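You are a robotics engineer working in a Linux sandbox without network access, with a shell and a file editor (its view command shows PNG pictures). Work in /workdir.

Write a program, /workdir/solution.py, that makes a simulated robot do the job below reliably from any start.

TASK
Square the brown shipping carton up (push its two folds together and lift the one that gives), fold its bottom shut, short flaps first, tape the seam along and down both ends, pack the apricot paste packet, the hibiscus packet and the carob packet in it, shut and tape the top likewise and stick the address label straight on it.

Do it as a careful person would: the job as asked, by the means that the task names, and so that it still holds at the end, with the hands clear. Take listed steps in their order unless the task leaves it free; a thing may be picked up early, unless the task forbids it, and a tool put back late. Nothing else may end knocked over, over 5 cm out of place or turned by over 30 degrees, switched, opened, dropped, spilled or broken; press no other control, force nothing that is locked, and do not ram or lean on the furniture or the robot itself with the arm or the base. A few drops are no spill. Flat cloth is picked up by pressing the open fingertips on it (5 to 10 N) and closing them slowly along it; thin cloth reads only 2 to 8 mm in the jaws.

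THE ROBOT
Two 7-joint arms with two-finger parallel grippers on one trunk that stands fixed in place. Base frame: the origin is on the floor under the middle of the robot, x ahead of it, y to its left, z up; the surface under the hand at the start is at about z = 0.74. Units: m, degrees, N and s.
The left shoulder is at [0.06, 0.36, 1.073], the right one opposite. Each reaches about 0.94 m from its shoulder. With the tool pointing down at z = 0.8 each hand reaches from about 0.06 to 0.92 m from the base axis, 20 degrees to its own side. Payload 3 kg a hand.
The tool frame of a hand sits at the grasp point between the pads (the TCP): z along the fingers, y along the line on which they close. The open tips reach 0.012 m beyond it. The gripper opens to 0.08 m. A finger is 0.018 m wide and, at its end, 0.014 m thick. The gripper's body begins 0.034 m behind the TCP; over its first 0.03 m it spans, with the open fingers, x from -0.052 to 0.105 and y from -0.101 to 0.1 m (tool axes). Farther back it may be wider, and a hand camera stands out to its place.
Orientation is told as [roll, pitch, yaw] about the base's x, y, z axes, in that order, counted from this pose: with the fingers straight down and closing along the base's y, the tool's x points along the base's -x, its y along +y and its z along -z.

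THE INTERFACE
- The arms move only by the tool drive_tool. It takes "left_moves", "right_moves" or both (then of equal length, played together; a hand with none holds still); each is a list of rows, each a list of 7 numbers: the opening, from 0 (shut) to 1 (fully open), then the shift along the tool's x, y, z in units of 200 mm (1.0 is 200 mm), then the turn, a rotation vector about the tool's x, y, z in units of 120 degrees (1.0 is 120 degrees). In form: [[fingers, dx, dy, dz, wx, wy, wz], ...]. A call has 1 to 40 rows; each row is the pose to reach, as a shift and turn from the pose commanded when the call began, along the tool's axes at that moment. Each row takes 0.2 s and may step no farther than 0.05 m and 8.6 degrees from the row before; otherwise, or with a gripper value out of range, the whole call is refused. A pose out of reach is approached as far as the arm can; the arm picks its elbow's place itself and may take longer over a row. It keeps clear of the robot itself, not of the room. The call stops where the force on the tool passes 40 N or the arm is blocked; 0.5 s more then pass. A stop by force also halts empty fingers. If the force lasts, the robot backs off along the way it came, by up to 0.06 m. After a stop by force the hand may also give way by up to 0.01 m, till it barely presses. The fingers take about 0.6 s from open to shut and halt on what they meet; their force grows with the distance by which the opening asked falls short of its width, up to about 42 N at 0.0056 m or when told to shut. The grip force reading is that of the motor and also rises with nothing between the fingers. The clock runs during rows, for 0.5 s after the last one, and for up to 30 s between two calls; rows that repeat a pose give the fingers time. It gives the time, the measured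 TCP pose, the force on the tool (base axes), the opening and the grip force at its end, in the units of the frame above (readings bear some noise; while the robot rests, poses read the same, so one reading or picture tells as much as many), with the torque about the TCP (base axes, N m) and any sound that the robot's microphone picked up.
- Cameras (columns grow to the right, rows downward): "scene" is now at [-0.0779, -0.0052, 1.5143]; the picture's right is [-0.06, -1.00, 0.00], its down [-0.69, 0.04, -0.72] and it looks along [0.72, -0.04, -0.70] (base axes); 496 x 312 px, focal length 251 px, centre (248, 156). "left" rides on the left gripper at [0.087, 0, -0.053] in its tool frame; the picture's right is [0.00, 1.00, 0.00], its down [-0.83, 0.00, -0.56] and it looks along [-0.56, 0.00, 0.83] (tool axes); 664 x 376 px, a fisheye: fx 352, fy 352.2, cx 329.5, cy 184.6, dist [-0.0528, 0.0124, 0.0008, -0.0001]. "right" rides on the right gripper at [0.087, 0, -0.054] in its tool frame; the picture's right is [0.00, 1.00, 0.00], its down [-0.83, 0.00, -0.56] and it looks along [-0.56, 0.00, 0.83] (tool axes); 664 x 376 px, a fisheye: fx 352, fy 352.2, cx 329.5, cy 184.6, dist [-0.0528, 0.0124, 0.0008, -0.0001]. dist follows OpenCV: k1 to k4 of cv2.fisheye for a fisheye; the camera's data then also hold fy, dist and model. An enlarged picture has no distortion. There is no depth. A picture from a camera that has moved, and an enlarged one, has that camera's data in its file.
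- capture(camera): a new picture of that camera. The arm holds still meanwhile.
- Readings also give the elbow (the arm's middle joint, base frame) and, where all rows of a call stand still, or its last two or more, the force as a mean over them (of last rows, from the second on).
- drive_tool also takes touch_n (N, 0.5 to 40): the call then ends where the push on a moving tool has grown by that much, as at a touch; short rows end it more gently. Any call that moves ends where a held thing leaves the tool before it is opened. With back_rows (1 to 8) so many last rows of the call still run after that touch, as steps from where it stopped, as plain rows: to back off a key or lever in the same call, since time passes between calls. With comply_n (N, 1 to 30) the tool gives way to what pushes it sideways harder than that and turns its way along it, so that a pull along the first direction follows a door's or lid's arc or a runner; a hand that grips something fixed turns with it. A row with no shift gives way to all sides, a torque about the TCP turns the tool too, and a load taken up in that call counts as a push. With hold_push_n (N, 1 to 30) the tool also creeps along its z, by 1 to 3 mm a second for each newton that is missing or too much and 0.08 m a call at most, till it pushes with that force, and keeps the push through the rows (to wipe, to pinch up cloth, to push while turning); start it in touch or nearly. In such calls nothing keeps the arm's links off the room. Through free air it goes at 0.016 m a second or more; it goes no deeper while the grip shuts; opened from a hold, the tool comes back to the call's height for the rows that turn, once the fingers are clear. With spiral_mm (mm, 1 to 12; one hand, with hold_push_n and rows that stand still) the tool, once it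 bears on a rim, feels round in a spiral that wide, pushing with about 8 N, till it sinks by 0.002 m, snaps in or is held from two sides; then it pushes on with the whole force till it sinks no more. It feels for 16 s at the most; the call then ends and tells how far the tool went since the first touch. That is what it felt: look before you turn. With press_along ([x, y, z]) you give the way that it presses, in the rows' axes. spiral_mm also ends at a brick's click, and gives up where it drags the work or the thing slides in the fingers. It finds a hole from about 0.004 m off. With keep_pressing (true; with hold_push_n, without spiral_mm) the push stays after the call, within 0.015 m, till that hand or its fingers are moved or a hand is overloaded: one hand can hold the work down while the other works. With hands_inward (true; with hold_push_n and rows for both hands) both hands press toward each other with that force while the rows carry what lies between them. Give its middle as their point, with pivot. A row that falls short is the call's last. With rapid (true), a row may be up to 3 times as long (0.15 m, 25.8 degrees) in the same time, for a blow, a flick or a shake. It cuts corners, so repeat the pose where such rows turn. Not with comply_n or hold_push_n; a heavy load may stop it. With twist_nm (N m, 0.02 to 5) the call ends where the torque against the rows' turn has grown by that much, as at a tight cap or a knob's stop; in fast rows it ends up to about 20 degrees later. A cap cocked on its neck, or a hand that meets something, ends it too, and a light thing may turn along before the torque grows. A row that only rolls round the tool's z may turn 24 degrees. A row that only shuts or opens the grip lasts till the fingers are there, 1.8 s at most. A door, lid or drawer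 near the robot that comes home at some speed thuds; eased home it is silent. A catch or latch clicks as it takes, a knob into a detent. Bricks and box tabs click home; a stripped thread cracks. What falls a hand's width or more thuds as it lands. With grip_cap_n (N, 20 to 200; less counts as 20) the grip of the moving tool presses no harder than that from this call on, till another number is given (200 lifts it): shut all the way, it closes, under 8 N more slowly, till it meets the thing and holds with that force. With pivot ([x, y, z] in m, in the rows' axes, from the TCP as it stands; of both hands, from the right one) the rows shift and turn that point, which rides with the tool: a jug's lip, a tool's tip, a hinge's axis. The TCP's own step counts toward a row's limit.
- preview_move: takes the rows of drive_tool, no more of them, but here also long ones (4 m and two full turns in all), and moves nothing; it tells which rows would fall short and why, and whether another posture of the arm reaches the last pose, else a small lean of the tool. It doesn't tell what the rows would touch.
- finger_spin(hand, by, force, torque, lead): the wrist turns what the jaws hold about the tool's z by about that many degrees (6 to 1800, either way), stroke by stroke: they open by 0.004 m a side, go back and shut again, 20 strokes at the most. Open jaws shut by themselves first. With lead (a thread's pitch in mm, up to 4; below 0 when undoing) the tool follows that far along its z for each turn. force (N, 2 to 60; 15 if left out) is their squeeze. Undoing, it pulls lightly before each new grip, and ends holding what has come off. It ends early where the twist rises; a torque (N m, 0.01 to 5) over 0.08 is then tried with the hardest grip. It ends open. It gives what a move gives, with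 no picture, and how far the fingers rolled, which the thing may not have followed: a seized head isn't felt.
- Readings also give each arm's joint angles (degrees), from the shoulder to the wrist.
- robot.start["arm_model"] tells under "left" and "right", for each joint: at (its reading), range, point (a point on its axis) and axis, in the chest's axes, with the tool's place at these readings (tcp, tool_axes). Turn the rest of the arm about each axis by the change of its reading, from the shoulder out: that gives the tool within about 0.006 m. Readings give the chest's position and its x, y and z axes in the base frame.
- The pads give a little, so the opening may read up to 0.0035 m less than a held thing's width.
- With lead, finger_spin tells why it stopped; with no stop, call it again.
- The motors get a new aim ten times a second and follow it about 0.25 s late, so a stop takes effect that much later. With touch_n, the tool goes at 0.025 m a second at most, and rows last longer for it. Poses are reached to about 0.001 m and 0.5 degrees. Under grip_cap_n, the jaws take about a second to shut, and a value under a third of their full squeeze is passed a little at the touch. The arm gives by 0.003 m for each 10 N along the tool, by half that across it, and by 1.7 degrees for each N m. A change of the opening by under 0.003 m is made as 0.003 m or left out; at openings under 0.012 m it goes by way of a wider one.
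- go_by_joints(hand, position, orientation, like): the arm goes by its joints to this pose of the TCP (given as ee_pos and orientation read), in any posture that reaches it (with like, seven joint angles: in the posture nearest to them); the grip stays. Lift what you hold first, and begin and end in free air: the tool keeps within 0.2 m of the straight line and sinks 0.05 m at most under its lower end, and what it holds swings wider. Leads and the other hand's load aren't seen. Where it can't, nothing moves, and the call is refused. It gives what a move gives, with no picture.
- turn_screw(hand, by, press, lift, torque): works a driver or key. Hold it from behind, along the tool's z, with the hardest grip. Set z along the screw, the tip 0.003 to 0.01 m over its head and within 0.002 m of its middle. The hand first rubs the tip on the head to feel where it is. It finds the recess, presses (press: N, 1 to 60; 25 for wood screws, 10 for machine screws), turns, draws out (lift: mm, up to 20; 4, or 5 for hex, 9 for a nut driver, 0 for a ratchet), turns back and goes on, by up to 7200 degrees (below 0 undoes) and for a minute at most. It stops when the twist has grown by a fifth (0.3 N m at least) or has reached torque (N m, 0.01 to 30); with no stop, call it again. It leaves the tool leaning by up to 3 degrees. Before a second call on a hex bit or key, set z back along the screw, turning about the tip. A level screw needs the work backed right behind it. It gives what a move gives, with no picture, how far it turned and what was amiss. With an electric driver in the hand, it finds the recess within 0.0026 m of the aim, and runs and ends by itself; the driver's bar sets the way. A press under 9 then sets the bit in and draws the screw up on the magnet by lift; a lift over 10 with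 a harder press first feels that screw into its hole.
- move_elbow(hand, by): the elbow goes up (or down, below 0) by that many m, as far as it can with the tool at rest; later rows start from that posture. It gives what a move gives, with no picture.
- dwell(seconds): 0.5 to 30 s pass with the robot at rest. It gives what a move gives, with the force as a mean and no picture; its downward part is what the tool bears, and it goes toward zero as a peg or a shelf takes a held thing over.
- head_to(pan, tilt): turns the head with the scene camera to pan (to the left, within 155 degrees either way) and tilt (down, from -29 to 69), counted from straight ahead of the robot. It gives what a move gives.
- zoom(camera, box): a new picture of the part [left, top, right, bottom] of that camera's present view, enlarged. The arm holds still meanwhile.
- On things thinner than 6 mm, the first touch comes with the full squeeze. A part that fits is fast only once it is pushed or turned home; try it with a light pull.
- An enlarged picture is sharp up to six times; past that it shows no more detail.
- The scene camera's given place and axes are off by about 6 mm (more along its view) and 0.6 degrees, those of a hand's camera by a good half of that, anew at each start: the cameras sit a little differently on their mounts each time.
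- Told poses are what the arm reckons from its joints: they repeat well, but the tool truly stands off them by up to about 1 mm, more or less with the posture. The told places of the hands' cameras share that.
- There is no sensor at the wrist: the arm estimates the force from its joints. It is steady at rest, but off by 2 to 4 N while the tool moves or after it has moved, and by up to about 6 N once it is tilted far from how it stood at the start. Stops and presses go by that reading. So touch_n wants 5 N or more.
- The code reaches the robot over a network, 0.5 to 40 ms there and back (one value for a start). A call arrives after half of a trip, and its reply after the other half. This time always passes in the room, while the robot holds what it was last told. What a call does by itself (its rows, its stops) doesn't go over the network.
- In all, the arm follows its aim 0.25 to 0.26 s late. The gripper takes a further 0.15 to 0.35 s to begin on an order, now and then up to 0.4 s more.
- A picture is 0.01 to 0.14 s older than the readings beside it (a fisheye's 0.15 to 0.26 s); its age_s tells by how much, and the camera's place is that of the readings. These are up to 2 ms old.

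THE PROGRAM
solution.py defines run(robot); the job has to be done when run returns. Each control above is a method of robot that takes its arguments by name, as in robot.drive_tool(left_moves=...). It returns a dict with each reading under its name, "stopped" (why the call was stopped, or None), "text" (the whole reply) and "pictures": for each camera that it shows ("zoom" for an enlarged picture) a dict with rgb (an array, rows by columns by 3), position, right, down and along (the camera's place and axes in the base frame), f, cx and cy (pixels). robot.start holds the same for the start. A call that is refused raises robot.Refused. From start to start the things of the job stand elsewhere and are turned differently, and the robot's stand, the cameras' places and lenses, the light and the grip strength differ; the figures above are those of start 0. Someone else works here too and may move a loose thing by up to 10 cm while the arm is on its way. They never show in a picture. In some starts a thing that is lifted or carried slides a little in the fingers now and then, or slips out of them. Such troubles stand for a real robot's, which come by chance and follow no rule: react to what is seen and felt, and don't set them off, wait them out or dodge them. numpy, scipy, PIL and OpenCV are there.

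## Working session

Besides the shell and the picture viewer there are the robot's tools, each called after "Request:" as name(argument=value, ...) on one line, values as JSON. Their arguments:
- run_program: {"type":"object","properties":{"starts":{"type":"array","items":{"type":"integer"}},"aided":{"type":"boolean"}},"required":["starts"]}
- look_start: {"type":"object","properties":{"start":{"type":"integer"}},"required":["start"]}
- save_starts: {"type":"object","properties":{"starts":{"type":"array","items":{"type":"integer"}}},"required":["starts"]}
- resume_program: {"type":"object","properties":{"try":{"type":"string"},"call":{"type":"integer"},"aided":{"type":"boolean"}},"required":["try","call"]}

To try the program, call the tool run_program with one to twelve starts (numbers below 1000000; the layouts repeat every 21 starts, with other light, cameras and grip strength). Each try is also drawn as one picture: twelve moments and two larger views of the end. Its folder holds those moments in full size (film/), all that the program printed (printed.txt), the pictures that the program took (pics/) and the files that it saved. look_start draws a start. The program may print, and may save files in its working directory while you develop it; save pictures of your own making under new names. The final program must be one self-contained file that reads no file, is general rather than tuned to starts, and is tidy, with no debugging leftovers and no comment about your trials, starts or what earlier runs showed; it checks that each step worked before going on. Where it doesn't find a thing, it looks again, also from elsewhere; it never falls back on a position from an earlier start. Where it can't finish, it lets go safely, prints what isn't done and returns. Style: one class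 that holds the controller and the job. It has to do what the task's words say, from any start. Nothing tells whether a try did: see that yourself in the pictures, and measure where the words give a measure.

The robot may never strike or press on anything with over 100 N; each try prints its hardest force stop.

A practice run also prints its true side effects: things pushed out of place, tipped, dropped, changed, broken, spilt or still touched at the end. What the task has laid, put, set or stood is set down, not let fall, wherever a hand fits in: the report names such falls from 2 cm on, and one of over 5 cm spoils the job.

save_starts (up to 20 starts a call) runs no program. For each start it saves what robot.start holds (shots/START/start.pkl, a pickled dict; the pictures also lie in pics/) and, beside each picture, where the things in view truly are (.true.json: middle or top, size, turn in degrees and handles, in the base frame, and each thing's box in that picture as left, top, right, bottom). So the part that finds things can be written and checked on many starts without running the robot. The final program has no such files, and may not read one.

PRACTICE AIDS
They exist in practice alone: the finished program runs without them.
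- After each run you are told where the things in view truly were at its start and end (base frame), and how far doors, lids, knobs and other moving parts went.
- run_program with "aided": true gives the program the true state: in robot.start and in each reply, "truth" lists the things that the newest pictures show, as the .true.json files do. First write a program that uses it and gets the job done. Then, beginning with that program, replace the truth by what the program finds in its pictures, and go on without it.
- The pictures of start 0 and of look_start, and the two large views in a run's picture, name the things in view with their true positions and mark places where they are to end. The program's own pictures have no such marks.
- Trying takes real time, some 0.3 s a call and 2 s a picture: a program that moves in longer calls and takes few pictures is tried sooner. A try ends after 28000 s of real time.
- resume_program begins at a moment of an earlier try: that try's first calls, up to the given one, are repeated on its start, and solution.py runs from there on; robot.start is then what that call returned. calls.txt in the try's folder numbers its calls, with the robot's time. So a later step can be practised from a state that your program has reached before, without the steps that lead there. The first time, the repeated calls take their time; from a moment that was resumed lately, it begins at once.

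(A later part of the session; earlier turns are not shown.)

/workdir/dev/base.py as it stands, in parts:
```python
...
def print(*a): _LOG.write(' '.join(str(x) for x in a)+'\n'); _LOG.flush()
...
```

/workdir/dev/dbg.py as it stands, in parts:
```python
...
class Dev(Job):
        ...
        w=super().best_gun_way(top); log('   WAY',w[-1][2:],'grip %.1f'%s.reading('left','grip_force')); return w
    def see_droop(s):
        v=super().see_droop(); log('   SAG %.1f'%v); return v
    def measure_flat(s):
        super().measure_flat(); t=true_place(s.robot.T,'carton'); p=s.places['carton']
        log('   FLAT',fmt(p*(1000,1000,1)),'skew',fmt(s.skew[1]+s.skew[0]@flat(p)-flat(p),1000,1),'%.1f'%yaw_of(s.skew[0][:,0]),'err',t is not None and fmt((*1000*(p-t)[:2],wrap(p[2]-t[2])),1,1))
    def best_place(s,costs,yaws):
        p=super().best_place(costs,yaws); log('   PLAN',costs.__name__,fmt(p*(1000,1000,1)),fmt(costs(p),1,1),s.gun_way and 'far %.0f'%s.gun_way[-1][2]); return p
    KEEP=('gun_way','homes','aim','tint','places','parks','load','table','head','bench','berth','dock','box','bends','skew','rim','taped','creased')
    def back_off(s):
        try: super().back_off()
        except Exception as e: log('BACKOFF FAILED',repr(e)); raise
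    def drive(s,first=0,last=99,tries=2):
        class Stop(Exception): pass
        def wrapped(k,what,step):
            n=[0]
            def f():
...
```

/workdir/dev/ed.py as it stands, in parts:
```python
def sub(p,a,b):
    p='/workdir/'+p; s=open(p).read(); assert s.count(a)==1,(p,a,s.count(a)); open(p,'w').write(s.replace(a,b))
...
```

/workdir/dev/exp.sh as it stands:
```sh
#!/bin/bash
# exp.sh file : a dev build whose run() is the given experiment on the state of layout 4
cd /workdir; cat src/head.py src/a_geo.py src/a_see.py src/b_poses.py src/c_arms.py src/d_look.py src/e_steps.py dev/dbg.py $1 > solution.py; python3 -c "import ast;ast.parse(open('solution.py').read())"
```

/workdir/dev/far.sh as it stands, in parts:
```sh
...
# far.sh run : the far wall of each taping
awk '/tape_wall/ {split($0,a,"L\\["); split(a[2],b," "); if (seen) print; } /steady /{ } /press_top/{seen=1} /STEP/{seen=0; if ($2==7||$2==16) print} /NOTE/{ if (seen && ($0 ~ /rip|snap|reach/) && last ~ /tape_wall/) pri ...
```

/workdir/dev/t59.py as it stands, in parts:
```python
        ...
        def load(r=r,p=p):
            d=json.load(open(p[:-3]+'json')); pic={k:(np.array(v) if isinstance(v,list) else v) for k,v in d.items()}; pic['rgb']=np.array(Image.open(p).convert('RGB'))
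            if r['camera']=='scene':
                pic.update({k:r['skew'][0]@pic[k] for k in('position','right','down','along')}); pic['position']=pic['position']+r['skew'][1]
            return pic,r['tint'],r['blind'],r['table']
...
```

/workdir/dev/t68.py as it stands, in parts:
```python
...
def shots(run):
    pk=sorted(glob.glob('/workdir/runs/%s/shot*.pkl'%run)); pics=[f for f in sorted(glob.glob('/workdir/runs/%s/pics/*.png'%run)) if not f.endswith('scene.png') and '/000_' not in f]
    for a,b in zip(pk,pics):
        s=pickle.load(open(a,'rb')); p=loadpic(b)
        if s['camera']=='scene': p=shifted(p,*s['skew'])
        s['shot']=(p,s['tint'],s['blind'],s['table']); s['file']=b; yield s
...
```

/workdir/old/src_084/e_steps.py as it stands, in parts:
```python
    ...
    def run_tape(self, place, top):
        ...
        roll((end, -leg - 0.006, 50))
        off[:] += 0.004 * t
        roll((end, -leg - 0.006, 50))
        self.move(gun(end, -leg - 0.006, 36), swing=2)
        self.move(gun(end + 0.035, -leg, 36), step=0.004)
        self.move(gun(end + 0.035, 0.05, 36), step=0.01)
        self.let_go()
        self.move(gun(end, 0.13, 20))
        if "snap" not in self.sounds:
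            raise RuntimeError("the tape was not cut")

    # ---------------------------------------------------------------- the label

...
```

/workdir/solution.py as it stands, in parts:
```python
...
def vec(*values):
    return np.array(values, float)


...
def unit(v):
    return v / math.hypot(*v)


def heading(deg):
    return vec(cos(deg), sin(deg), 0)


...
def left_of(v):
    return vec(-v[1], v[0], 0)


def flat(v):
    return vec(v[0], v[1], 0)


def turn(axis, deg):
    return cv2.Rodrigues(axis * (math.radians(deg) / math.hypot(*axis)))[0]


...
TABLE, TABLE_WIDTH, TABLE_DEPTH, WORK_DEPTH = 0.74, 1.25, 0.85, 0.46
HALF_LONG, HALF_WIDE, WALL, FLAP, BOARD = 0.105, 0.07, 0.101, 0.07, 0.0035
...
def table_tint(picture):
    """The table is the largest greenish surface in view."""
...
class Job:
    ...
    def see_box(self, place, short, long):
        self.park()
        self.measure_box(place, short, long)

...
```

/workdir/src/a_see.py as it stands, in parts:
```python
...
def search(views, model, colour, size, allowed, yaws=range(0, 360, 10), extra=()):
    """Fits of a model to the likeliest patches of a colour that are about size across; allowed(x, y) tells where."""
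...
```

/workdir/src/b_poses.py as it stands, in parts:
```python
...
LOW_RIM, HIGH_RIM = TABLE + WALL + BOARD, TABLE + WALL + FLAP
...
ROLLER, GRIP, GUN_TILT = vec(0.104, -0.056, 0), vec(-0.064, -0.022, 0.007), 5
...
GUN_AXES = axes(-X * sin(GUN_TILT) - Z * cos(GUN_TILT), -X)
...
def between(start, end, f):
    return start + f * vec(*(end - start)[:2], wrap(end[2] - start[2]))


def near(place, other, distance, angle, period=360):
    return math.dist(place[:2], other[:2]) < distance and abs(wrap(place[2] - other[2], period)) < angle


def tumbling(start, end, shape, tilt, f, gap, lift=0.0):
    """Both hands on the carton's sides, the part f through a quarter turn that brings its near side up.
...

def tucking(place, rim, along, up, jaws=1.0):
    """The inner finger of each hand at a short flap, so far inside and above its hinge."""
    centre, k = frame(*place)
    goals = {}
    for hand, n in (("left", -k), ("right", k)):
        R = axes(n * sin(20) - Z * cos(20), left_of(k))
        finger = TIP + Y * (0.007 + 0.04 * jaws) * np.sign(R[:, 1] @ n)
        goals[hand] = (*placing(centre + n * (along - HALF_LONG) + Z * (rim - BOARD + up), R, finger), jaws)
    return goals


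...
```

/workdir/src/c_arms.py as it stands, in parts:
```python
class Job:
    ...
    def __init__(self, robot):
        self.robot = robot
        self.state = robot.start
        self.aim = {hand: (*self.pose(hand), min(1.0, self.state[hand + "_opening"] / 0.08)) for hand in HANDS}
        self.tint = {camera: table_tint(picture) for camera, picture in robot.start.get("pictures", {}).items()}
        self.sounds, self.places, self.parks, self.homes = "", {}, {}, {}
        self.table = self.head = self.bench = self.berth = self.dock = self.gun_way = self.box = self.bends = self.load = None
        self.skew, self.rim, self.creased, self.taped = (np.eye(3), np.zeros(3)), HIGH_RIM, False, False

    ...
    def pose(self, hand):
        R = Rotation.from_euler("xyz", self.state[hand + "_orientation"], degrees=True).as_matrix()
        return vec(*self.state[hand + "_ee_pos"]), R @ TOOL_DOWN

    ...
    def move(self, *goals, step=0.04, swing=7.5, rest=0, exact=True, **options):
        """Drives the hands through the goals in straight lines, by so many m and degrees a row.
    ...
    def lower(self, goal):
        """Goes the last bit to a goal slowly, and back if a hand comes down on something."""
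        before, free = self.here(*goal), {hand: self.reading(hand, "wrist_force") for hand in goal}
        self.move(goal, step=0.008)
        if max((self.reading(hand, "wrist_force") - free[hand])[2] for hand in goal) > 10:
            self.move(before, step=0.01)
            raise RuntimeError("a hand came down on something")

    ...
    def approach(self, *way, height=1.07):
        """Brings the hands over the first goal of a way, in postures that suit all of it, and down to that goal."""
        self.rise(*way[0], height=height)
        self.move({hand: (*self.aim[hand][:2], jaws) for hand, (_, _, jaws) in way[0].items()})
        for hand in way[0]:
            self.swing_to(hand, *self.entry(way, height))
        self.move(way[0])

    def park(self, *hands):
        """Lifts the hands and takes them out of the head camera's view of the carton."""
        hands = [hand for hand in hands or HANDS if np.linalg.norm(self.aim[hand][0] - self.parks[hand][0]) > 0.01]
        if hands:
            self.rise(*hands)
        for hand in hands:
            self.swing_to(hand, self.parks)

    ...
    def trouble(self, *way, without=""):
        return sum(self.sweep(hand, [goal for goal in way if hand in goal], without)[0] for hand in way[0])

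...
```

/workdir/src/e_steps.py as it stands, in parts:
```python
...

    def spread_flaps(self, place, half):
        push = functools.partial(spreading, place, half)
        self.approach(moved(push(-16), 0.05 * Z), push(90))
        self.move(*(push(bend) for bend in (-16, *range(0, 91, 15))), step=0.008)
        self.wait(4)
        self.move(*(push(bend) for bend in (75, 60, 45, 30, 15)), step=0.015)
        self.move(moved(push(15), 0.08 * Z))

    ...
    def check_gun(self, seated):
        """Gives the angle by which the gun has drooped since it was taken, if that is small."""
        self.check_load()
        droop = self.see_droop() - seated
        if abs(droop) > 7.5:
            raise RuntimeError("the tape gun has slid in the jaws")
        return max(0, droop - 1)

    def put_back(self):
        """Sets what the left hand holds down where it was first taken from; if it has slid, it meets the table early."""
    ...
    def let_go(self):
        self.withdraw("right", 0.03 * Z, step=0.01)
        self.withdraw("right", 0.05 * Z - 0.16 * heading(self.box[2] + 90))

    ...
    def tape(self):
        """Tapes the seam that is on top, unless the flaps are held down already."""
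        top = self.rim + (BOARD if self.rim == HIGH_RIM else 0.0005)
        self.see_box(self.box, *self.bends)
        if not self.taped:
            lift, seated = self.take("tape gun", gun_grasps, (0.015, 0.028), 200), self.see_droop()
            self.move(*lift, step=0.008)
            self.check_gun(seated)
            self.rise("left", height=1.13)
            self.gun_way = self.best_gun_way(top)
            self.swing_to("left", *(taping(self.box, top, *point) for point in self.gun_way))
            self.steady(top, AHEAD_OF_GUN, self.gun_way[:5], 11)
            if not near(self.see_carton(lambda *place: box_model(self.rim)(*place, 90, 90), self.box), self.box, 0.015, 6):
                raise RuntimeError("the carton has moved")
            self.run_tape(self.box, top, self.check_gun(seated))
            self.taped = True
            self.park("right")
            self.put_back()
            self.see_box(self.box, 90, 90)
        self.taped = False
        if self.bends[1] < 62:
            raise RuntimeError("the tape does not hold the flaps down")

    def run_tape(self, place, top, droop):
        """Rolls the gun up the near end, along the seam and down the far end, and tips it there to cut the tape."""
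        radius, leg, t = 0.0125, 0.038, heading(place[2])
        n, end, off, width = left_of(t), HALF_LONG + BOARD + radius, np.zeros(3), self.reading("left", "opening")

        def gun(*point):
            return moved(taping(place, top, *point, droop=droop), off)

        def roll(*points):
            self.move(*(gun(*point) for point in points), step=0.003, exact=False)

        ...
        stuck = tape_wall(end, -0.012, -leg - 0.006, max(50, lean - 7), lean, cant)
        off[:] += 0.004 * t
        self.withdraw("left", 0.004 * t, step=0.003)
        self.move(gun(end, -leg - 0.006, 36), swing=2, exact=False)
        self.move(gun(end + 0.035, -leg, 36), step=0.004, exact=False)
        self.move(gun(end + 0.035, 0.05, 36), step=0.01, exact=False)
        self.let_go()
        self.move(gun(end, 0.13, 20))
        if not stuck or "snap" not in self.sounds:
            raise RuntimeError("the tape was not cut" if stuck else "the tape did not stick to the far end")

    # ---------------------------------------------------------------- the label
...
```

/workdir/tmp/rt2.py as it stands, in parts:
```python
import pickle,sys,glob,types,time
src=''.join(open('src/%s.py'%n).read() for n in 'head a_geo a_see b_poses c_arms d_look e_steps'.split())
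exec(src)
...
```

```bash
cd /workdir && cat > tmp/p1.py <<'E'
import sys; sys.path.insert(0,'dev')
from ed import sub
sub('src/b_poses.py','''

def tucking(place, rim''','''

def swivelling(place, rim, side, gap, lift=0.0):
    """Both hands just under the shut carton's rim, the left one on the side so many degrees from the seam's direction."""
    shape = ((HALF_WIDE if side % 180 else HALF_LONG) + BOARD, 0, rim - TABLE - 0.024, 0, 15)
    return tumbling(place + side * Z, place + side * Z, shape, 0, 0, gap, lift)


def tucking(place, rim''')
sub('src/c_arms.py','''        self.skew, self.rim, self.creased, self.taped = (np.eye(3), np.zeros(3)), HIGH_RIM, False, False''',
'''        self.skew, self.rim, self.creased, self.taped, self.strips = (np.eye(3), np.zeros(3)), HIGH_RIM, False, False, 0''')
sub('src/e_steps.py','''    def spread_flaps(self''','''    def swivel(self, goal):
        """Turns the shut carton to a place between the hands, in strokes through the quarter turn that they reach best."""
        low = min(range(10, 61, 5), key=lambda low: self.trouble(*(swivelling(vec(*goal[:2], low + k), self.rim, 0, 0.025) for k in (-5, 45, 90))))
        for _ in range(6):
            start = self.box
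            if near(start, goal, 0.015, 5):
                return
            side = 90 * math.ceil((low - 5 - start[2]) / 90)
            end = vec(*goal[:2], min(goal[2], low + 90 - side))
            way = [swivelling(between(start, end, f), self.rim, side, -0.003) for f in np.linspace(0, 1, 19)]
            self.approach(swivelling(start, self.rim, side, 0.018, 0.04), *way[::6])
            self.lower(swivelling(start, self.rim, side, 0.015))
            self.move(way[0], step=0.004)
            self.move(*way, step=0.015)
            self.move(*(swivelling(end, self.rim, side, *point) for point in ((0.008, 0), (0.015, 0.04))), step=0.008)
            self.see_box(end, 90, 90)
        raise RuntimeError("the carton did not turn with the hands")

    def spread_flaps(self''')
sub('src/e_steps.py','''        """Tapes the seam that is on top, unless the flaps are held down already."""
        top = self.rim + (BOARD if self.rim == HIGH_RIM else 0.0005)
        self.see_box(self.box, *self.bends)
        if not self.taped:
            lift''','''        """Tapes the seam that is on top. If two strips have not stuck to the far end, the carton is turned for a third to begin there."""
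        top = self.rim + (BOARD if self.rim == HIGH_RIM else 0.0005)
        self.see_box(self.box, *self.bends)
        while not self.taped:
            if self.strips == 2:
                self.swivel(self.dock)
            lift''')
sub('src/e_steps.py','''            self.run_tape(self.box, top, self.check_gun(seated))
            self.taped = True
''','''            self.taped = self.run_tape(self.box, top, self.check_gun(seated)) or self.strips == 2
            self.strips += 1
            if not self.taped:
                print("The tape did not stick to the far end")
                self.box = self.box - 180 * Z * (self.strips == 2)
''')
sub('src/e_steps.py','''        self.taped = False
        if self.bends[1] < 62''','''        self.taped, self.strips = False, 0
        if self.bends[1] < 62''')
sub('src/e_steps.py','''        """Rolls the gun up the near end, along the seam and down the far end, and tips it there to cut the tape."""''',
'''        """Rolls the gun up the near end, along the seam and down the far end, and tips it there to cut the tape.
        Tells whether the tape stuck to that end."""''')
sub('src/e_steps.py','''        if not stuck or "snap" not in self.sounds:
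            raise RuntimeError("the tape was not cut" if stuck else "the tape did not stick to the far end")
''','''        if "snap" not in self.sounds:
            raise RuntimeError("the tape was not cut")
        return stuck
''')
sub('dev/dbg.py',"'taped','creased')","'taped','strips','creased')")
E
python tmp/p1.py && cat > tmp/x.py <<'E'

def run(robot):
    import base64,zlib
    j=Dev(robot); d=pickle.loads(zlib.decompress(base64.b64decode(STATE)))
    for k in ('homes','places','parks','table','bench','berth','dock','box','bends','rim','creased','gun_way','head'): setattr(j,k,d[k])
    j.tint=TINT
    j.load='tape gun'; j.aim['left']=(*j.pose('left'),0.0); j.aim['right']=(*j.pose('right'),1.0)
    p,R=j.pose('left'); G=R@GUN_AXES.T; t=unit(flat(-G[:,0])); n=left_of(t)
    def at(d,h,more=0):
        roller=p+G@(ROLLER-GRIP); T=turn(n,more)
        return {'left':(roller-d*t-h*Z+T@(p-roller),T@R,0.0)}
    j.move(at(0.008,0),at(0.008,0.032),step=0.003,exact=False)
    j.move(at(0.002,0.032),step=0.003,exact=False)
    j.move(at(0.005,0.032,-15),swing=2,exact=False)
    j.move(at(-0.03,0.026,-15),step=0.004,exact=False)
    j.move(at(-0.03,-0.062,-15),step=0.01,exact=False)
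    j.let_go(); j.move(at(0,-0.14,-30)); j.park('right'); j.put_back(); j.park()
    j.head=robot.capture(camera='scene')['pictures']['scene']
    j.see_box(j.box,90,90)
    T=j.robot.T; c=flat(T['C']['centre']); n=left_of(heading(T['C']['yaw'])); c=c+n*0.0718*np.sign(n@(flat(j.box)-c)); j.skew=(np.eye(3),c-flat(j.box))
    j.see_box(j.box,90,90)
    j.strips=2; j.box=j.box-180*Z
    j.drive(7,8,2)
E
python - <<'E'
import pickle,base64,zlib,json,glob,cv2,numpy as np
src=''.join(open('src/%s.py'%n).read() for n in 'head a_geo a_see'.split()); exec(src)
d=pickle.load(open('runs/096_start46/state08.pkl','rb')); d['head']={**d['head'],'rgb':0*d['head']['rgb']}
print(d['box'],d['dock'],d['tint'])
import os
print(sorted(os.listdir('runs/097_start67/pics'))[:10])
tint={}
for c in ('scene','left','right'):
    f=sorted(glob.glob('runs/097_start67/pics/*_%s.png'%c))[0]; tint[c]=table_tint({'rgb':cv2.imread(f)[...,::-1]}).tolist(); print(f,tint[c])
s=open('tmp/x.py').read().replace('STATE',repr(base64.b64encode(zlib.compress(pickle.dumps(d))))).replace('TINT','{k:np.array(v) for k,v in %r.items()}'%tint)
open('tmp/x2.py','w').write(s)
E
dev/exp.sh tmp/x2.py; python -m pyflakes solution.py | head
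```

```text
[0.62677414 0.30611424 9.31700001] [0.61721317 0.30850828 7.88120015] {'scene': array([-0.14351368, -0.05989671,  4.7604437 ], dtype=float32), 'right': array([-0.09985161, -0.04900694,  4.904394  ], dtype=float32), 'left': array([-0.10586405, -0.05061769,  4.901025  ], dtype=float32)}
['000_left.json', '000_left.png', '000_right.json', '000_right.png', '000_scene.json', '000_scene.png', '002_scene.json', '002_scene.png', '008_left.json', '008_left.png']
runs/097_start67/pics/000_scene.png [-0.12391376495361328, -0.09846687316894531, 4.744909286499023]
runs/097_start67/pics/000_left.png [-0.0856790542602539, -0.10127067565917969, 5.023953914642334]
runs/097_start67/pics/000_right.png [-0.109039306640625, -0.07508039474487305, 5.096550464630127]
python3.13: No module named pyflakes
```

Request:
resume_program(try="097_start67", call=203, aided=true)

```text
start 67: the program ran to its end; ended at 782 s after 180 calls; force stops 0; side effects: none; picture: runs/099_start67/film.png
truly, at the start (base frame, m): brown shipping carton middle [0.562, 0.436, 0.742], turned -45.0 degrees; apricot paste packet middle [0.277, 0.714, 0.759], turned 42.0 degrees; brown shipping carton inside top [0.53, 0.404, 0.813], turned -45.0 degrees; hibiscus packet middle [0.334, 0.651, 0.764], turned 42.0 degrees; carob packet middle [0.391, 0.588, 0.762], turned 42.0 degrees; address label middle [0.824, 0.167, 0.815], turned -58.0 degrees; brown shipping carton left wall middle [0.537, 0.46, 0.748], turned to 2.0 degrees (shut 90.0, open 0.0); brown shipping carton left bottom flap middle [0.479, 0.402, 0.748], turned to 0.0 degrees (shut 90.0, open 0.0); brown shipping carton front bottom flap middle [0.501, 0.374, 0.742], turned to 0.0 degrees (shut 90.0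, open 0.0); brown shipping carton left top flap middle [0.595, 0.519, 0.748], turned to 0.0 degrees (shut 90.0, open 0.0); brown shipping carton back bottom flap middle [0.6, 0.276, 0.751], turned to 0.0 degrees (shut 90.0, open 0.0); brown shipping carton right bottom flap middle [0.628, 0.254, 0.744], turned to -0.0 degrees (shut 90.0, open 0.0); brown shipping carton front top flap middle [0.622, 0.497, 0.742], turned to 0.0 degrees (shut 90.0, open 0.0); packet tray middle [0.334, 0.651, 0.746], turned -48.0 degrees; brown shipping carton back wall middle [0.661, 0.337, 0.751], turned to 178.0 degrees (shut 90.0, open 0.0); brown shipping carton back top flap middle [0.722, 0.398, 0.751], turned to 0.0 degrees (shut 90.0, open 0.0)
truly, at the end (base frame, m): brown shipping carton middle [0.627, 0.238, 0.861], turned 8.0 degrees; apricot paste packet middle [0.277, 0.714, 0.759], turned 42.0 degrees; brown shipping carton inside top [0.616, 0.309, 0.906], turned 8.0 degrees; hibiscus packet middle [0.334, 0.651, 0.764], turned 42.0 degrees; carob packet middle [0.391, 0.588, 0.762], turned 42.0 degrees; address label middle [0.824, 0.167, 0.815], turned -58.0 degrees; packet tray middle [0.334, 0.651, 0.746], turned -48.0 degrees; red tape gun middle [0.468, 0.821, 0.769], turned -57.0 degrees
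truly, parts that move: brown shipping carton left wall turns from 90 (shut) to 0 (open) degrees: 2 at the start, 2 to 87.3 on the way, 87.3 at the end; brown shipping carton left bottom flap turns from 90 (shut) to 0 (open) degrees: 0 at the start, 0 to 90 on the way, 90 at the end; brown shipping carton front bottom flap turns from 90 (shut) to 0 (open) degrees: 0 at the start, 0 to 90.3 on the way, 90.3 at the end; brown shipping carton left top flap turns from 90 (shut) to 0 (open) degrees: 0 at the start, 0 to 0 on the way, 0 at the end; brown shipping carton back bottom flap turns from 90 (shut) to 0 (open) degrees: 0 at the start, 0 to 90.4 on the way, 90.3 at the end; brown shipping carton right bottom flap turns from 90 (shut) to 0 (open) degrees: -0 at the start, -0 to 90 on the way, 90 at the end; brown shipping carton front top flap turns from 90 (shut) to 0 (open) degrees: 0 at the start, -1.3 to 0.2 on the way, -0.4 at the end; brown shipping carton back wall turns from 90 (shut) to 0 (open) degrees: 178 at the start, 92.7 to 178 on the way, 92.7 at the end
The carton is packed, taped and labelled.
```

```bash
cd /workdir && grep -n "swivel\|SEE\|STEP\|FAILED\|rip\|snap\|SAG\|WAY" runs/099_start67/log.txt | sed 's/q\[[^]]*\]//g; s/attempt.tape.//; s/work\.//' | cut -c1-260
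```

```text
9:   NOTE 8 ['heard: snap']
24:   SEE model 0.69 [621 327] [8 66 84] err [9.7 -3.9 1.5]
26:   SEE model 0.69 [613 331] [7 71 86] err [1.7 0.2 1.4]
27:STEP 7 tape the bottom at call 23 t=495
29:   SEE model 0.70 [612 331] [-173 80 85] err [0.2 0.5 1.2]
30:#25 t498 swivel.approach dr | L[301 704 1123] F[0 -1 2] T[0.32 0.11 0.03] o48.2  | R[382 -90 1123] F[0 1 1] T[0.05 -0.11 0.12] o47.7  ||  C[604 402 861] y-174 t90
31:#26 t501 swivel.approach.swing_to go | L[579 430 1070] F[-0 -1 -0] T[-0.03 -0.08 0.01] o48.2  || bbf=90 fbf=90 lw=87 rbf=90 rw=87 C[604 402 861] y-174 t90
32:#27 t503 swivel.approach.swing_to go | R[525 74 1150] F[1 0 2] T[0.06 0.06 0.16] o47.7  || bbf=90 fbf=90 lw=87 rbf=90 rw=87 C[604 402 861] y-174 t90
33:#28 t505 swivel.approach.swing_to go | R[611 214 1070] F[1 1 -0] T[0.06 -0.01 0.27] o47.7  || bbf=90 fbf=90 lw=87 rbf=90 rw=87 C[604 402 861] y-174 t90
34:#29 t506 swivel.approach dr | L[599 434 937] F[-0 -3 2] T[0.54 -0.17 0.13] o48.2  | R[624 228 937] F[-0 2 1] T[-0.18 -0.34 -0.14] o47.7  || bbf=90 fbf=90 lw=87 rbf=90 rw=87 C[604 402 861] y-174 t90
35:#30 t508 swivel.lower dr | L[600 432 896] F[1 -2 4] T[0.31 0.03 0.14] o48.2  | R[624 231 896] F[0 2 0] T[-0.11 -0.19 0.02] o47.7  || bbf=90 fbf=90 lw=87 rbf=90 rw=87 C[604 402 861] y-174 t90
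36:#31 t509 swivel dr | L[602 416 896] F[-3 5 1] T[0.13 -0.39 0.07] o48.2  | R[623 247 896] F[2 -6 -1] T[0.05 0.00 0.05] o47.7  || bbf=90 fbf=90 lw=87 rbf=90 rw=87 C[604 403 862] y-173 t90
37:#32 t513 swivel dr | L[596 392 896] F[-1 5 2] T[0.16 0.04 0.14] o48.2  | R[640 227 896] F[2 -4 -0] T[-0.14 -0.12 0.20] o48.0  || bbf=90 fbf=90 lw=87 rbf=90 rw=87 C[600 379 861] y-165 t90
38:#33 t516 swivel dr | L[592 407 936] F[0 -3 -0] T[0.24 -0.28 0.06] o48.2  | R[643 212 936] F[1 1 1] T[0.00 0.08 0.08] o47.7  || bbf=90 fbf=90 lw=87 rbf=90 rw=87 C[599 379 861] y-165 t90
39:#34 t517 swivel.see_box.park.rise dr | L[591 405 1070] F[-0 -1 2] T[0.35 -0.23 0.14] o48.2  | R[614 183 1070] F[0 1 1] T[0.00 -0.13 -0.08] o47.7  || bbf=90 fbf=90 lw=87 rbf=90 rw=87 C[599 379 861] y-165 t90
40:#35 t520 swivel.see_box.park.swing_to go | L[300 704 1123] F[-0 -2 0] T[0.38 -0.05 -0.13] o48.2  || bbf=90 fbf=90 lw=87 rbf=90 rw=87 C[599 379 861] y-165 t90
41:#36 t522 swivel.see_box.park.swing_to go | R[516 61 1145] F[0 2 -0] T[-0.06 0.00 0.00] o47.7  || bbf=90 fbf=90 lw=87 rbf=90 rw=87 C[599 379 861] y-165 t90
42:#37 t523 swivel.see_box.park.swing_to go | R[382 -90 1123] F[1 -1 0] T[0.24 -0.01 -0.03] o47.7  ||  C[599 379 861] y-165 t90
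43:#38 t-1 swivel.see_box.measure_box.see_carton.see_carton.shoot.shoot zo ||  C[599 379 861] y-165 t90
44:   SEE model 0.75 [618 310] [-165 82 86] err [0.5 0.3 -0.4]
45:#39 t524 swivel.approach dr | L[301 704 1123] F[-0 -2 2] T[0.19 -0.03 0.06] o48.2  | R[382 -90 1123] F[1 -0 1] T[0.13 -0.03 0.01] o47.7  ||  C[599 379 861] y-165 t90
46:#40 t527 swivel.approach.swing_to go | L[577 620 1144] F[-1 -3 0] T[0.14 -0.16 0.02] o48.2  || bbf=90 fbf=90 lw=87 rbf=90 rw=87 C[599 379 861] y-165 t90
47:#41 t530 swivel.approach.swing_to go | L[752 344 1070] F[0 0 2] T[0.04 0.04 0.14] o48.2  || bbf=90 fbf=90 lw=87 rbf=90 rw=87 C[599 379 861] y-165 t90
48:#42 t531 swivel.approach.swing_to go | R[473 85 1132] F[1 1 -0] T[-0.07 0.04 0.11] o47.7  || bbf=90 fbf=90 lw=87 rbf=90 rw=87 C[599 379 861] y-165 t90
49:#43 swivel.approach.swing_to go_by_joints REFUSED it found no way there; nothing moved
50:#44 t536 swivel.approach.swing_to dr | R[485 274 1071] F[0 0 0] T[0.26 0.07 0.21] o47.7  || bbf=90 fbf=90 lw=87 rbf=90 rw=87 C[599 379 861] y-165 t90
51:#45 t537 swivel.approach dr | L[751 346 936] F[-0 -1 1] T[0.30 -0.18 -0.02] o48.2  | R[485 276 937] F[0 1 -1] T[0.13 0.08 -0.13] o47.7  || bbf=90 fbf=90 lw=87 rbf=90 rw=87 C[599 379 861] y-165 t90
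52:#46 t539 swivel.lower dr | L[748 344 896] F[-0 -1 2] T[0.17 -0.15 -0.06] o48.2  | R[488 277 897] F[1 -0 -1] T[0.20 -0.13 0.05] o47.7  || bbf=90 fbf=90 lw=87 rbf=90 rw=87 C[599 379 861] y-165 t90
53:#47 t540 swivel dr | L[734 343 897] F[12 5 -1] T[0.11 0.22 -0.28] o48.8  | R[502 281 898] F[-9 -4 1] T[-0.11 0.18 -0.36] o48.4  || bbf=90 fbf=90 lw=87 rbf=90 rw=87 C[601 381 862] y-164 t90
54:#48 t545 swivel dr | L[586 425 897] F[2 3 0] T[0.22 0.17 -0.13] o48.2  | R[651 194 897] F[2 -3 1] T[-0.21 0.09 0.17] o48.0  || bbf=90 fbf=90 lw=87 rbf=90 rw=87 C[551 291 862] y-72 t90
55:#49 t547 swivel dr | L[582 440 936] F[0 -2 -1] T[0.06 -0.16 0.12] o48.2  | R[654 178 937] F[1 1 1] T[-0.05 -0.06 0.07] o47.7  || bbf=90 fbf=90 lw=87 rbf=90 rw=87 C[551 291 861] y-72 t90
56:#50 t548 swivel.see_box.park.rise dr | L[582 440 1069] F[1 -3 0] T[0.36 0.09 0.22] o48.2  | R[639 163 1071] F[2 0 0] T[0.01 0.03 0.03] o47.7  || bbf=90 fbf=90 lw=87 rbf=90 rw=87 C[551 291 861] y-72 t90
57:#51 t551 swivel.see_box.park.swing_to go | L[301 704 1122] F[-0 -2 1] T[0.26 -0.03 0.02] o48.2  || bbf=90 fbf=90 lw=87 rbf=90 rw=87 C[551 291 861] y-72 t90
58:#52 t553 swivel.see_box.park.swing_to go | R[446 134 1076] F[0 2 -1] T[-0.13 0.05 -0.02] o47.7  || bbf=90 fbf=90 lw=87 rbf=90 rw=87 C[551 291 861] y-72 t90
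59:#53 t555 swivel.see_box.park.swing_to go | R[381 -90 1123] F[-0 0 0] T[0.13 -0.08 -0.06] o47.7  ||  C[551 291 861] y-72 t90
60:#54 t-1 swivel.see_box.measure_box.see_carton.see_carton.shoot.shoot zo ||  C[551 291 861] y-72 t90
61:   SEE model 0.73 [625 311] [-75 88 79] err [5.4 -2.2 -3.2]
62:#55 t556 swivel.approach dr | L[301 704 1123] F[-1 -2 1] T[0.29 -0.15 0.01] o48.2  | R[382 -90 1123] F[0 1 -0] T[0.01 0.01 -0.07] o47.7  ||  C[551 291 861] y-72 t90
63:#56 t559 swivel.approach.swing_to go | L[561 602 1133] F[-2 -2 1] T[0.28 -0.18 -0.14] o48.2  || bbf=90 fbf=90 lbf=90 lw=87 rbf=90 C[551 291 861] y-72 t90
64:#57 t561 swivel.approach.swing_to go | L[725 337 1069] F[-2 -3 2] T[0.24 -0.24 -0.19] o48.2  || bbf=90 fbf=90 lbf=90 lw=87 rbf=90 rw=87 C[551 291 861] y-72 t90
65:#58 t563 swivel.approach.swing_to go | R[500 93 1142] F[0 1 -0] T[0.11 -0.01 0.13] o47.7  || bbf=90 fbf=90 lbf=90 lw=87 rbf=90 rw=87 C[551 291 861] y-72 t90
66:#59 swivel.approach.swing_to go_by_joints REFUSED it found no way there; nothing moved
67:#60 t565 swivel.approach.swing_to dr | R[529 257 1084] F[0 -1 -0] T[0.01 0.10 -0.04] o47.7  || bbf=90 fbf=90 lbf=90 lw=87 rbf=90 rw=87 C[551 291 861] y-72 t90
69:#61 t567 swivel.approach dr | L[724 338 937] F[-1 -1 1] T[0.05 -0.15 0.01] o48.2  | R[525 285 937] F[-0 1 0] T[0.10 -0.20 -0.06] o47.7  || bbf=90 fbf=90 lbf=90 lw=87 rbf=90 rw=87 C[551 291 861] y-72 t90
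70:#62 t568 swivel.lower dr | L[720 337 897] F[-1 -2 2] T[0.14 -0.18 0.18] o48.2  | R[528 286 897] F[-1 0 -3] T[0.12 -0.29 0.12] o47.7  || bbf=90 fbf=90 lbf=90 lw=87 rbf=90 rw=87 C[551 291 861] y-72 t90
71:#63 t570 swivel dr | L[706 334 898] F[9 -1 0] T[0.26 -0.17 0.19] o48.4  | R[541 292 896] F[-8 -0 1] T[0.09 0.05 0.06] o47.7  || bbf=90 fbf=90 lbf=90 lw=87 rbf=90 rw=87 C[554 297 861] y-75 t90
72:#64 t574 swivel dr | L[605 393 897] F[-0 4 -1] T[0.32 -0.03 0.17] o48.2  | R[631 224 897] F[2 -5 0] T[-0.16 0.06 0.12] o48.0  || bbf=90 fbf=90 lbf=90 lw=87 rbf=90 rw=87 C[627 237 863] y8 t90
73:#65 t576 swivel dr | L[603 408 937] F[-1 -3 -1] T[0.28 -0.11 0.15] o48.2  | R[632 209 937] F[0 2 0] T[-0.06 0.14 0.15] o47.7  || bbf=90 fbf=90 lbf=90 lw=87 rbf=90 rw=87 C[626 238 861] y8 t90
74:#66 t578 swivel.see_box.park.rise dr | L[582 406 1070] F[-1 -2 0] T[0.26 -0.12 0.01] o48.2  | R[617 195 1070] F[0 0 -0] T[0.00 -0.09 0.30] o47.7  || bbf=90 fbf=90 lbf=90 lw=87 rbf=90 rw=87 C[626 238 861] y8 t90
75:#67 t581 swivel.see_box.park.swing_to go | L[301 704 1123] F[1 -3 1] T[0.31 0.04 -0.05] o48.2  || bbf=90 fbf=90 lbf=90 lw=87 rbf=90 rw=87 C[626 238 861] y8 t90
76:#68 t582 swivel.see_box.park.swing_to go | R[500 88 1133] F[0 1 0] T[0.16 -0.07 0.16] o47.7  || bbf=90 fbf=90 lbf=90 lw=87 rbf=90 C[626 238 861] y8 t90
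77:#69 t584 swivel.see_box.park.swing_to go | R[381 -91 1123] F[1 1 1] T[0.07 -0.10 0.08] o47.7  ||  C[626 238 861] y8 t90
78:#70 t-1 swivel.see_box.measure_box.see_carton.see_carton.shoot.shoot zo ||  C[626 238 861] y8 t90
79:   SEE model 0.74 [625 310] [9 84 91] err [9.3 1.3 0.7]
98:   SAG 0.7
102:   SAG 2.5
104:   WAY (52, 0) grip 20.0
118:   SEE <lambda> 0.56 [628 309] [7] err [11.6 -0.1 -1.1]
121:   SAG 1.9
125:   NOTE 108 ['heard: rip']
128:   NOTE 110 ['heard: rip, rip']
132:   NOTE 113 ['heard: rip']
134:   NOTE 114 ['heard: rip']
138:   NOTE 117 ['heard: rip, rip']
140:   NOTE 118 ['heard: rip']
142:   NOTE 119 ['heard: rip, rip']
144:   NOTE 120 ['heard: rip']
147:   NOTE 122 ['heard: rip, rip']
151:   NOTE 125 ['heard: rip']
180:   NOTE 153 ['heard: snap']
207:   SEE model 0.75 [625 311] [9 84 86] err [7.6 1.6 0.8]
```

View /workdir/runs/099_start67/film.png

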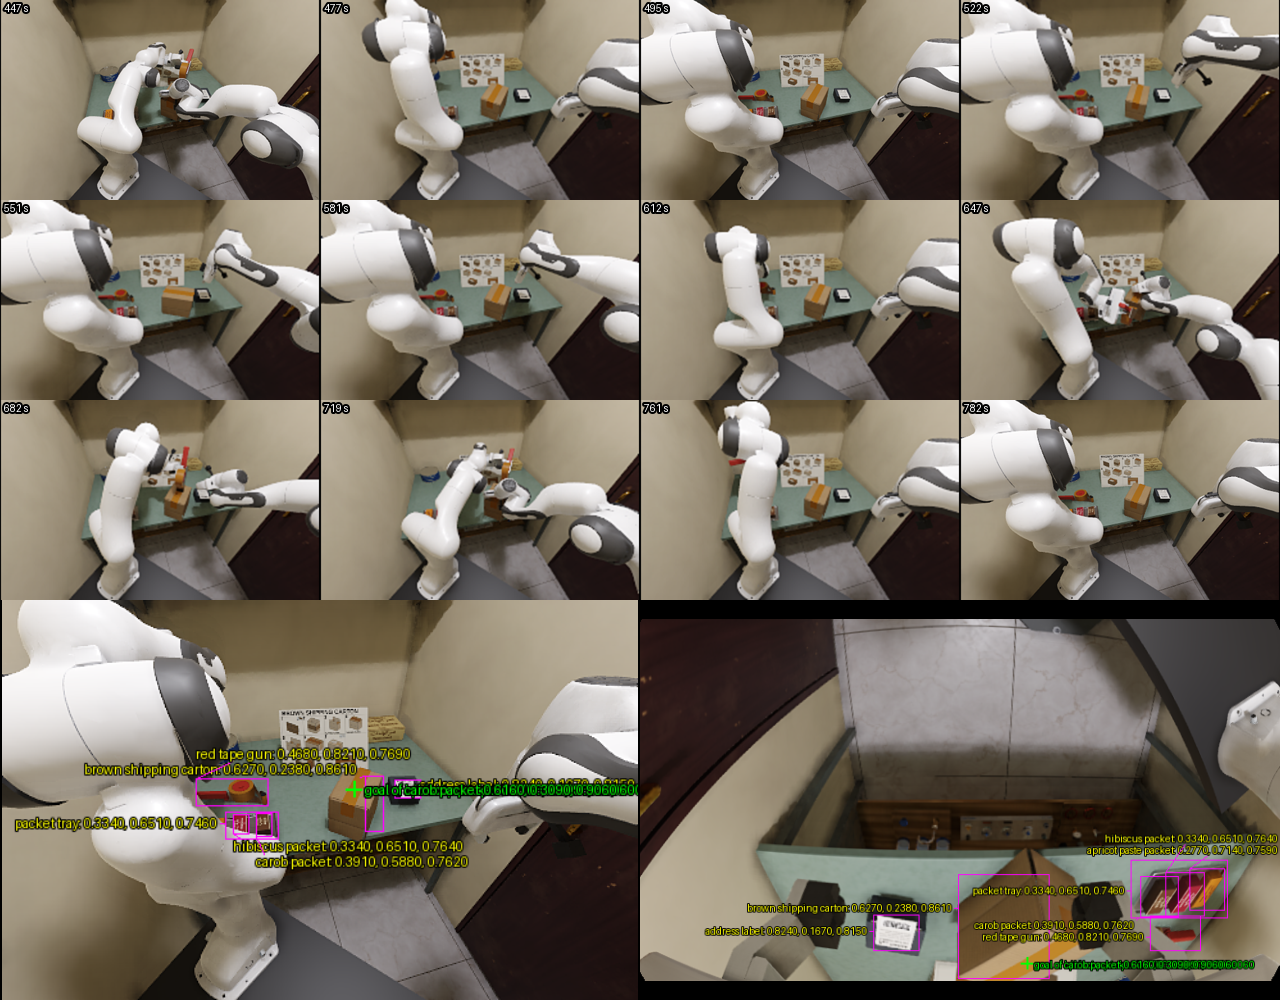

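```bash
cd /workdir && ls runs/099_start67/pics | grep png | tr '\n' ' '; python - <<'E'
import cv2,glob,numpy as np
fs=sorted(f for f in glob.glob('runs/099_start67/pics/*zoom*.png'))
print(fs)
ims=[cv2.imread(f) for f in fs]
sel=[ims[i] for i in (2,4,5,len(ims)-1)]
out=[]
for im in sel:
    h,w=im.shape[:2]; c=im[int(h*.2):int(h*.85),int(w*.25):int(w*.75)]
    out.append(cv2.resize(c,(int(c.shape[1]*480/c.shape[0]),480),interpolation=cv2.INTER_CUBIC))
cv2.imwrite('tmp/ends.png',np.hstack(out))
E
```

```text
263_scene.png 264_zoom.png 265_zoom.png 266_zoom.png 281_zoom.png 298_zoom.png 315_zoom.png 320_left.png 326_left.png 331_left.png 335_left.png 349_zoom.png 351_left.png 429_zoom.png ['runs/099_start67/pics/264_zoom.png', 'runs/099_start67/pics/265_zoom.png', 'runs/099_start67/pics/266_zoom.png', 'runs/099_start67/pics/281_zoom.png', 'runs/099_start67/pics/298_zoom.png', 'runs/099_start67/pics/315_zoom.png', 'runs/099_start67/pics/349_zoom.png', 'runs/099_start67/pics/429_zoom.png']
```

View /workdir/tmp/ends.png

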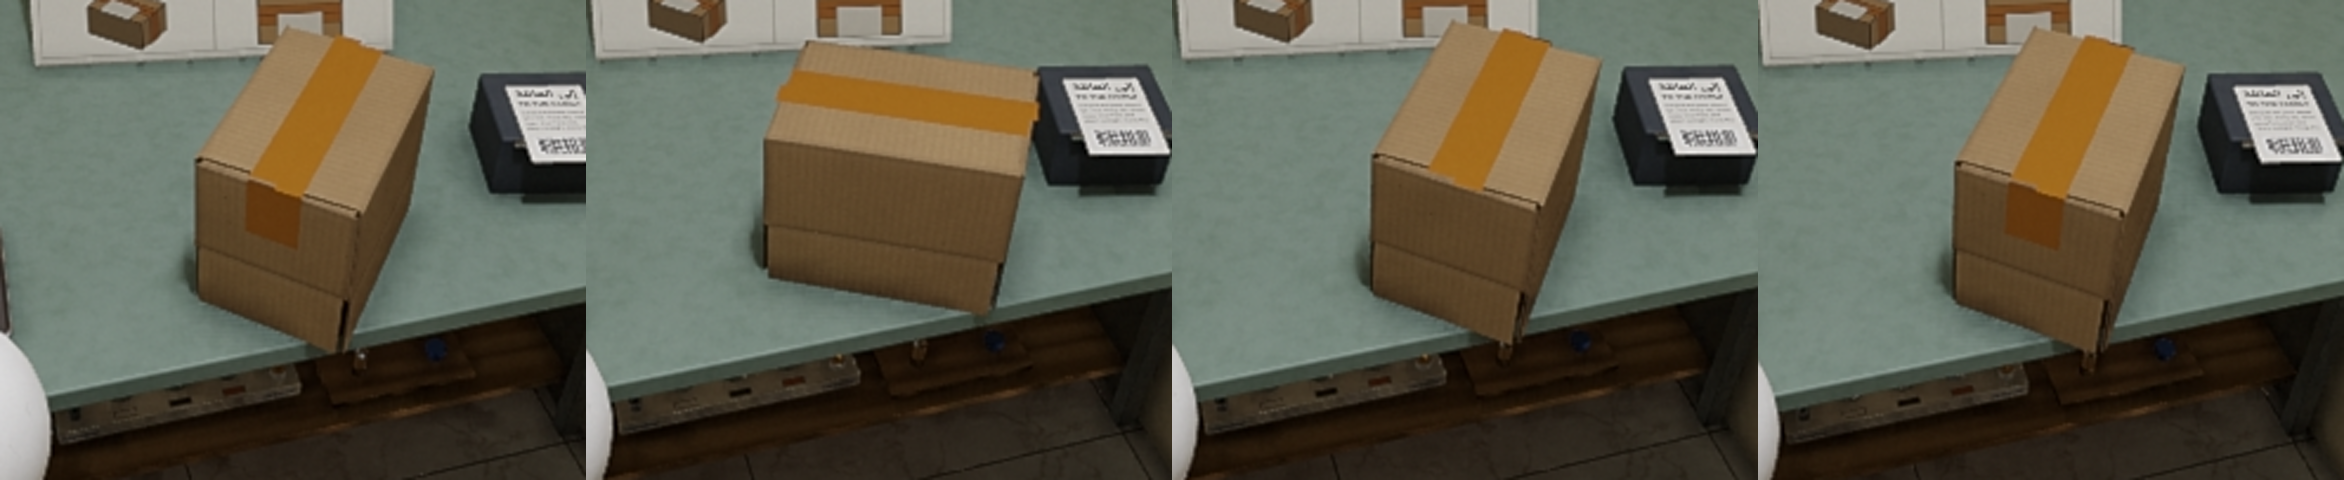

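```bash
cd /workdir && python - <<'E'
import cv2,glob,numpy as np,re,os
out=[]
for r in sorted(glob.glob('runs/097_start*')):
    fs=sorted(glob.glob(r+'/pics/*.png'),key=lambda f:int(os.path.basename(f).split('_')[0]))
    s=''.join(os.path.basename(f).split('_')[1][0] for f in fs)
    m=re.search('lllzlzz',s)
    if not m or '67' in r: print(r,s); continue
    im=cv2.imread(fs[m.end()-1]); h,w=im.shape[:2]; c=im[int(h*.2):int(h*.85),int(w*.28):int(w*.72)]
    c=cv2.resize(c,(400,380),interpolation=cv2.INTER_CUBIC); cv2.putText(c,r[9:],(5,25),0,0.8,(0,0,255),2); out.append(c)
while len(out)%4: out.append(0*out[0])
cv2.imwrite('tmp/ends.png',np.vstack([np.hstack(out[i:i+4]) for i in range(0,len(out),4)]))
E
```

```text
runs/097_start67 slrslrzzllzzlrzzzzzzzzzzzzzlllzlzllllzlzlllzlzlllzl
```

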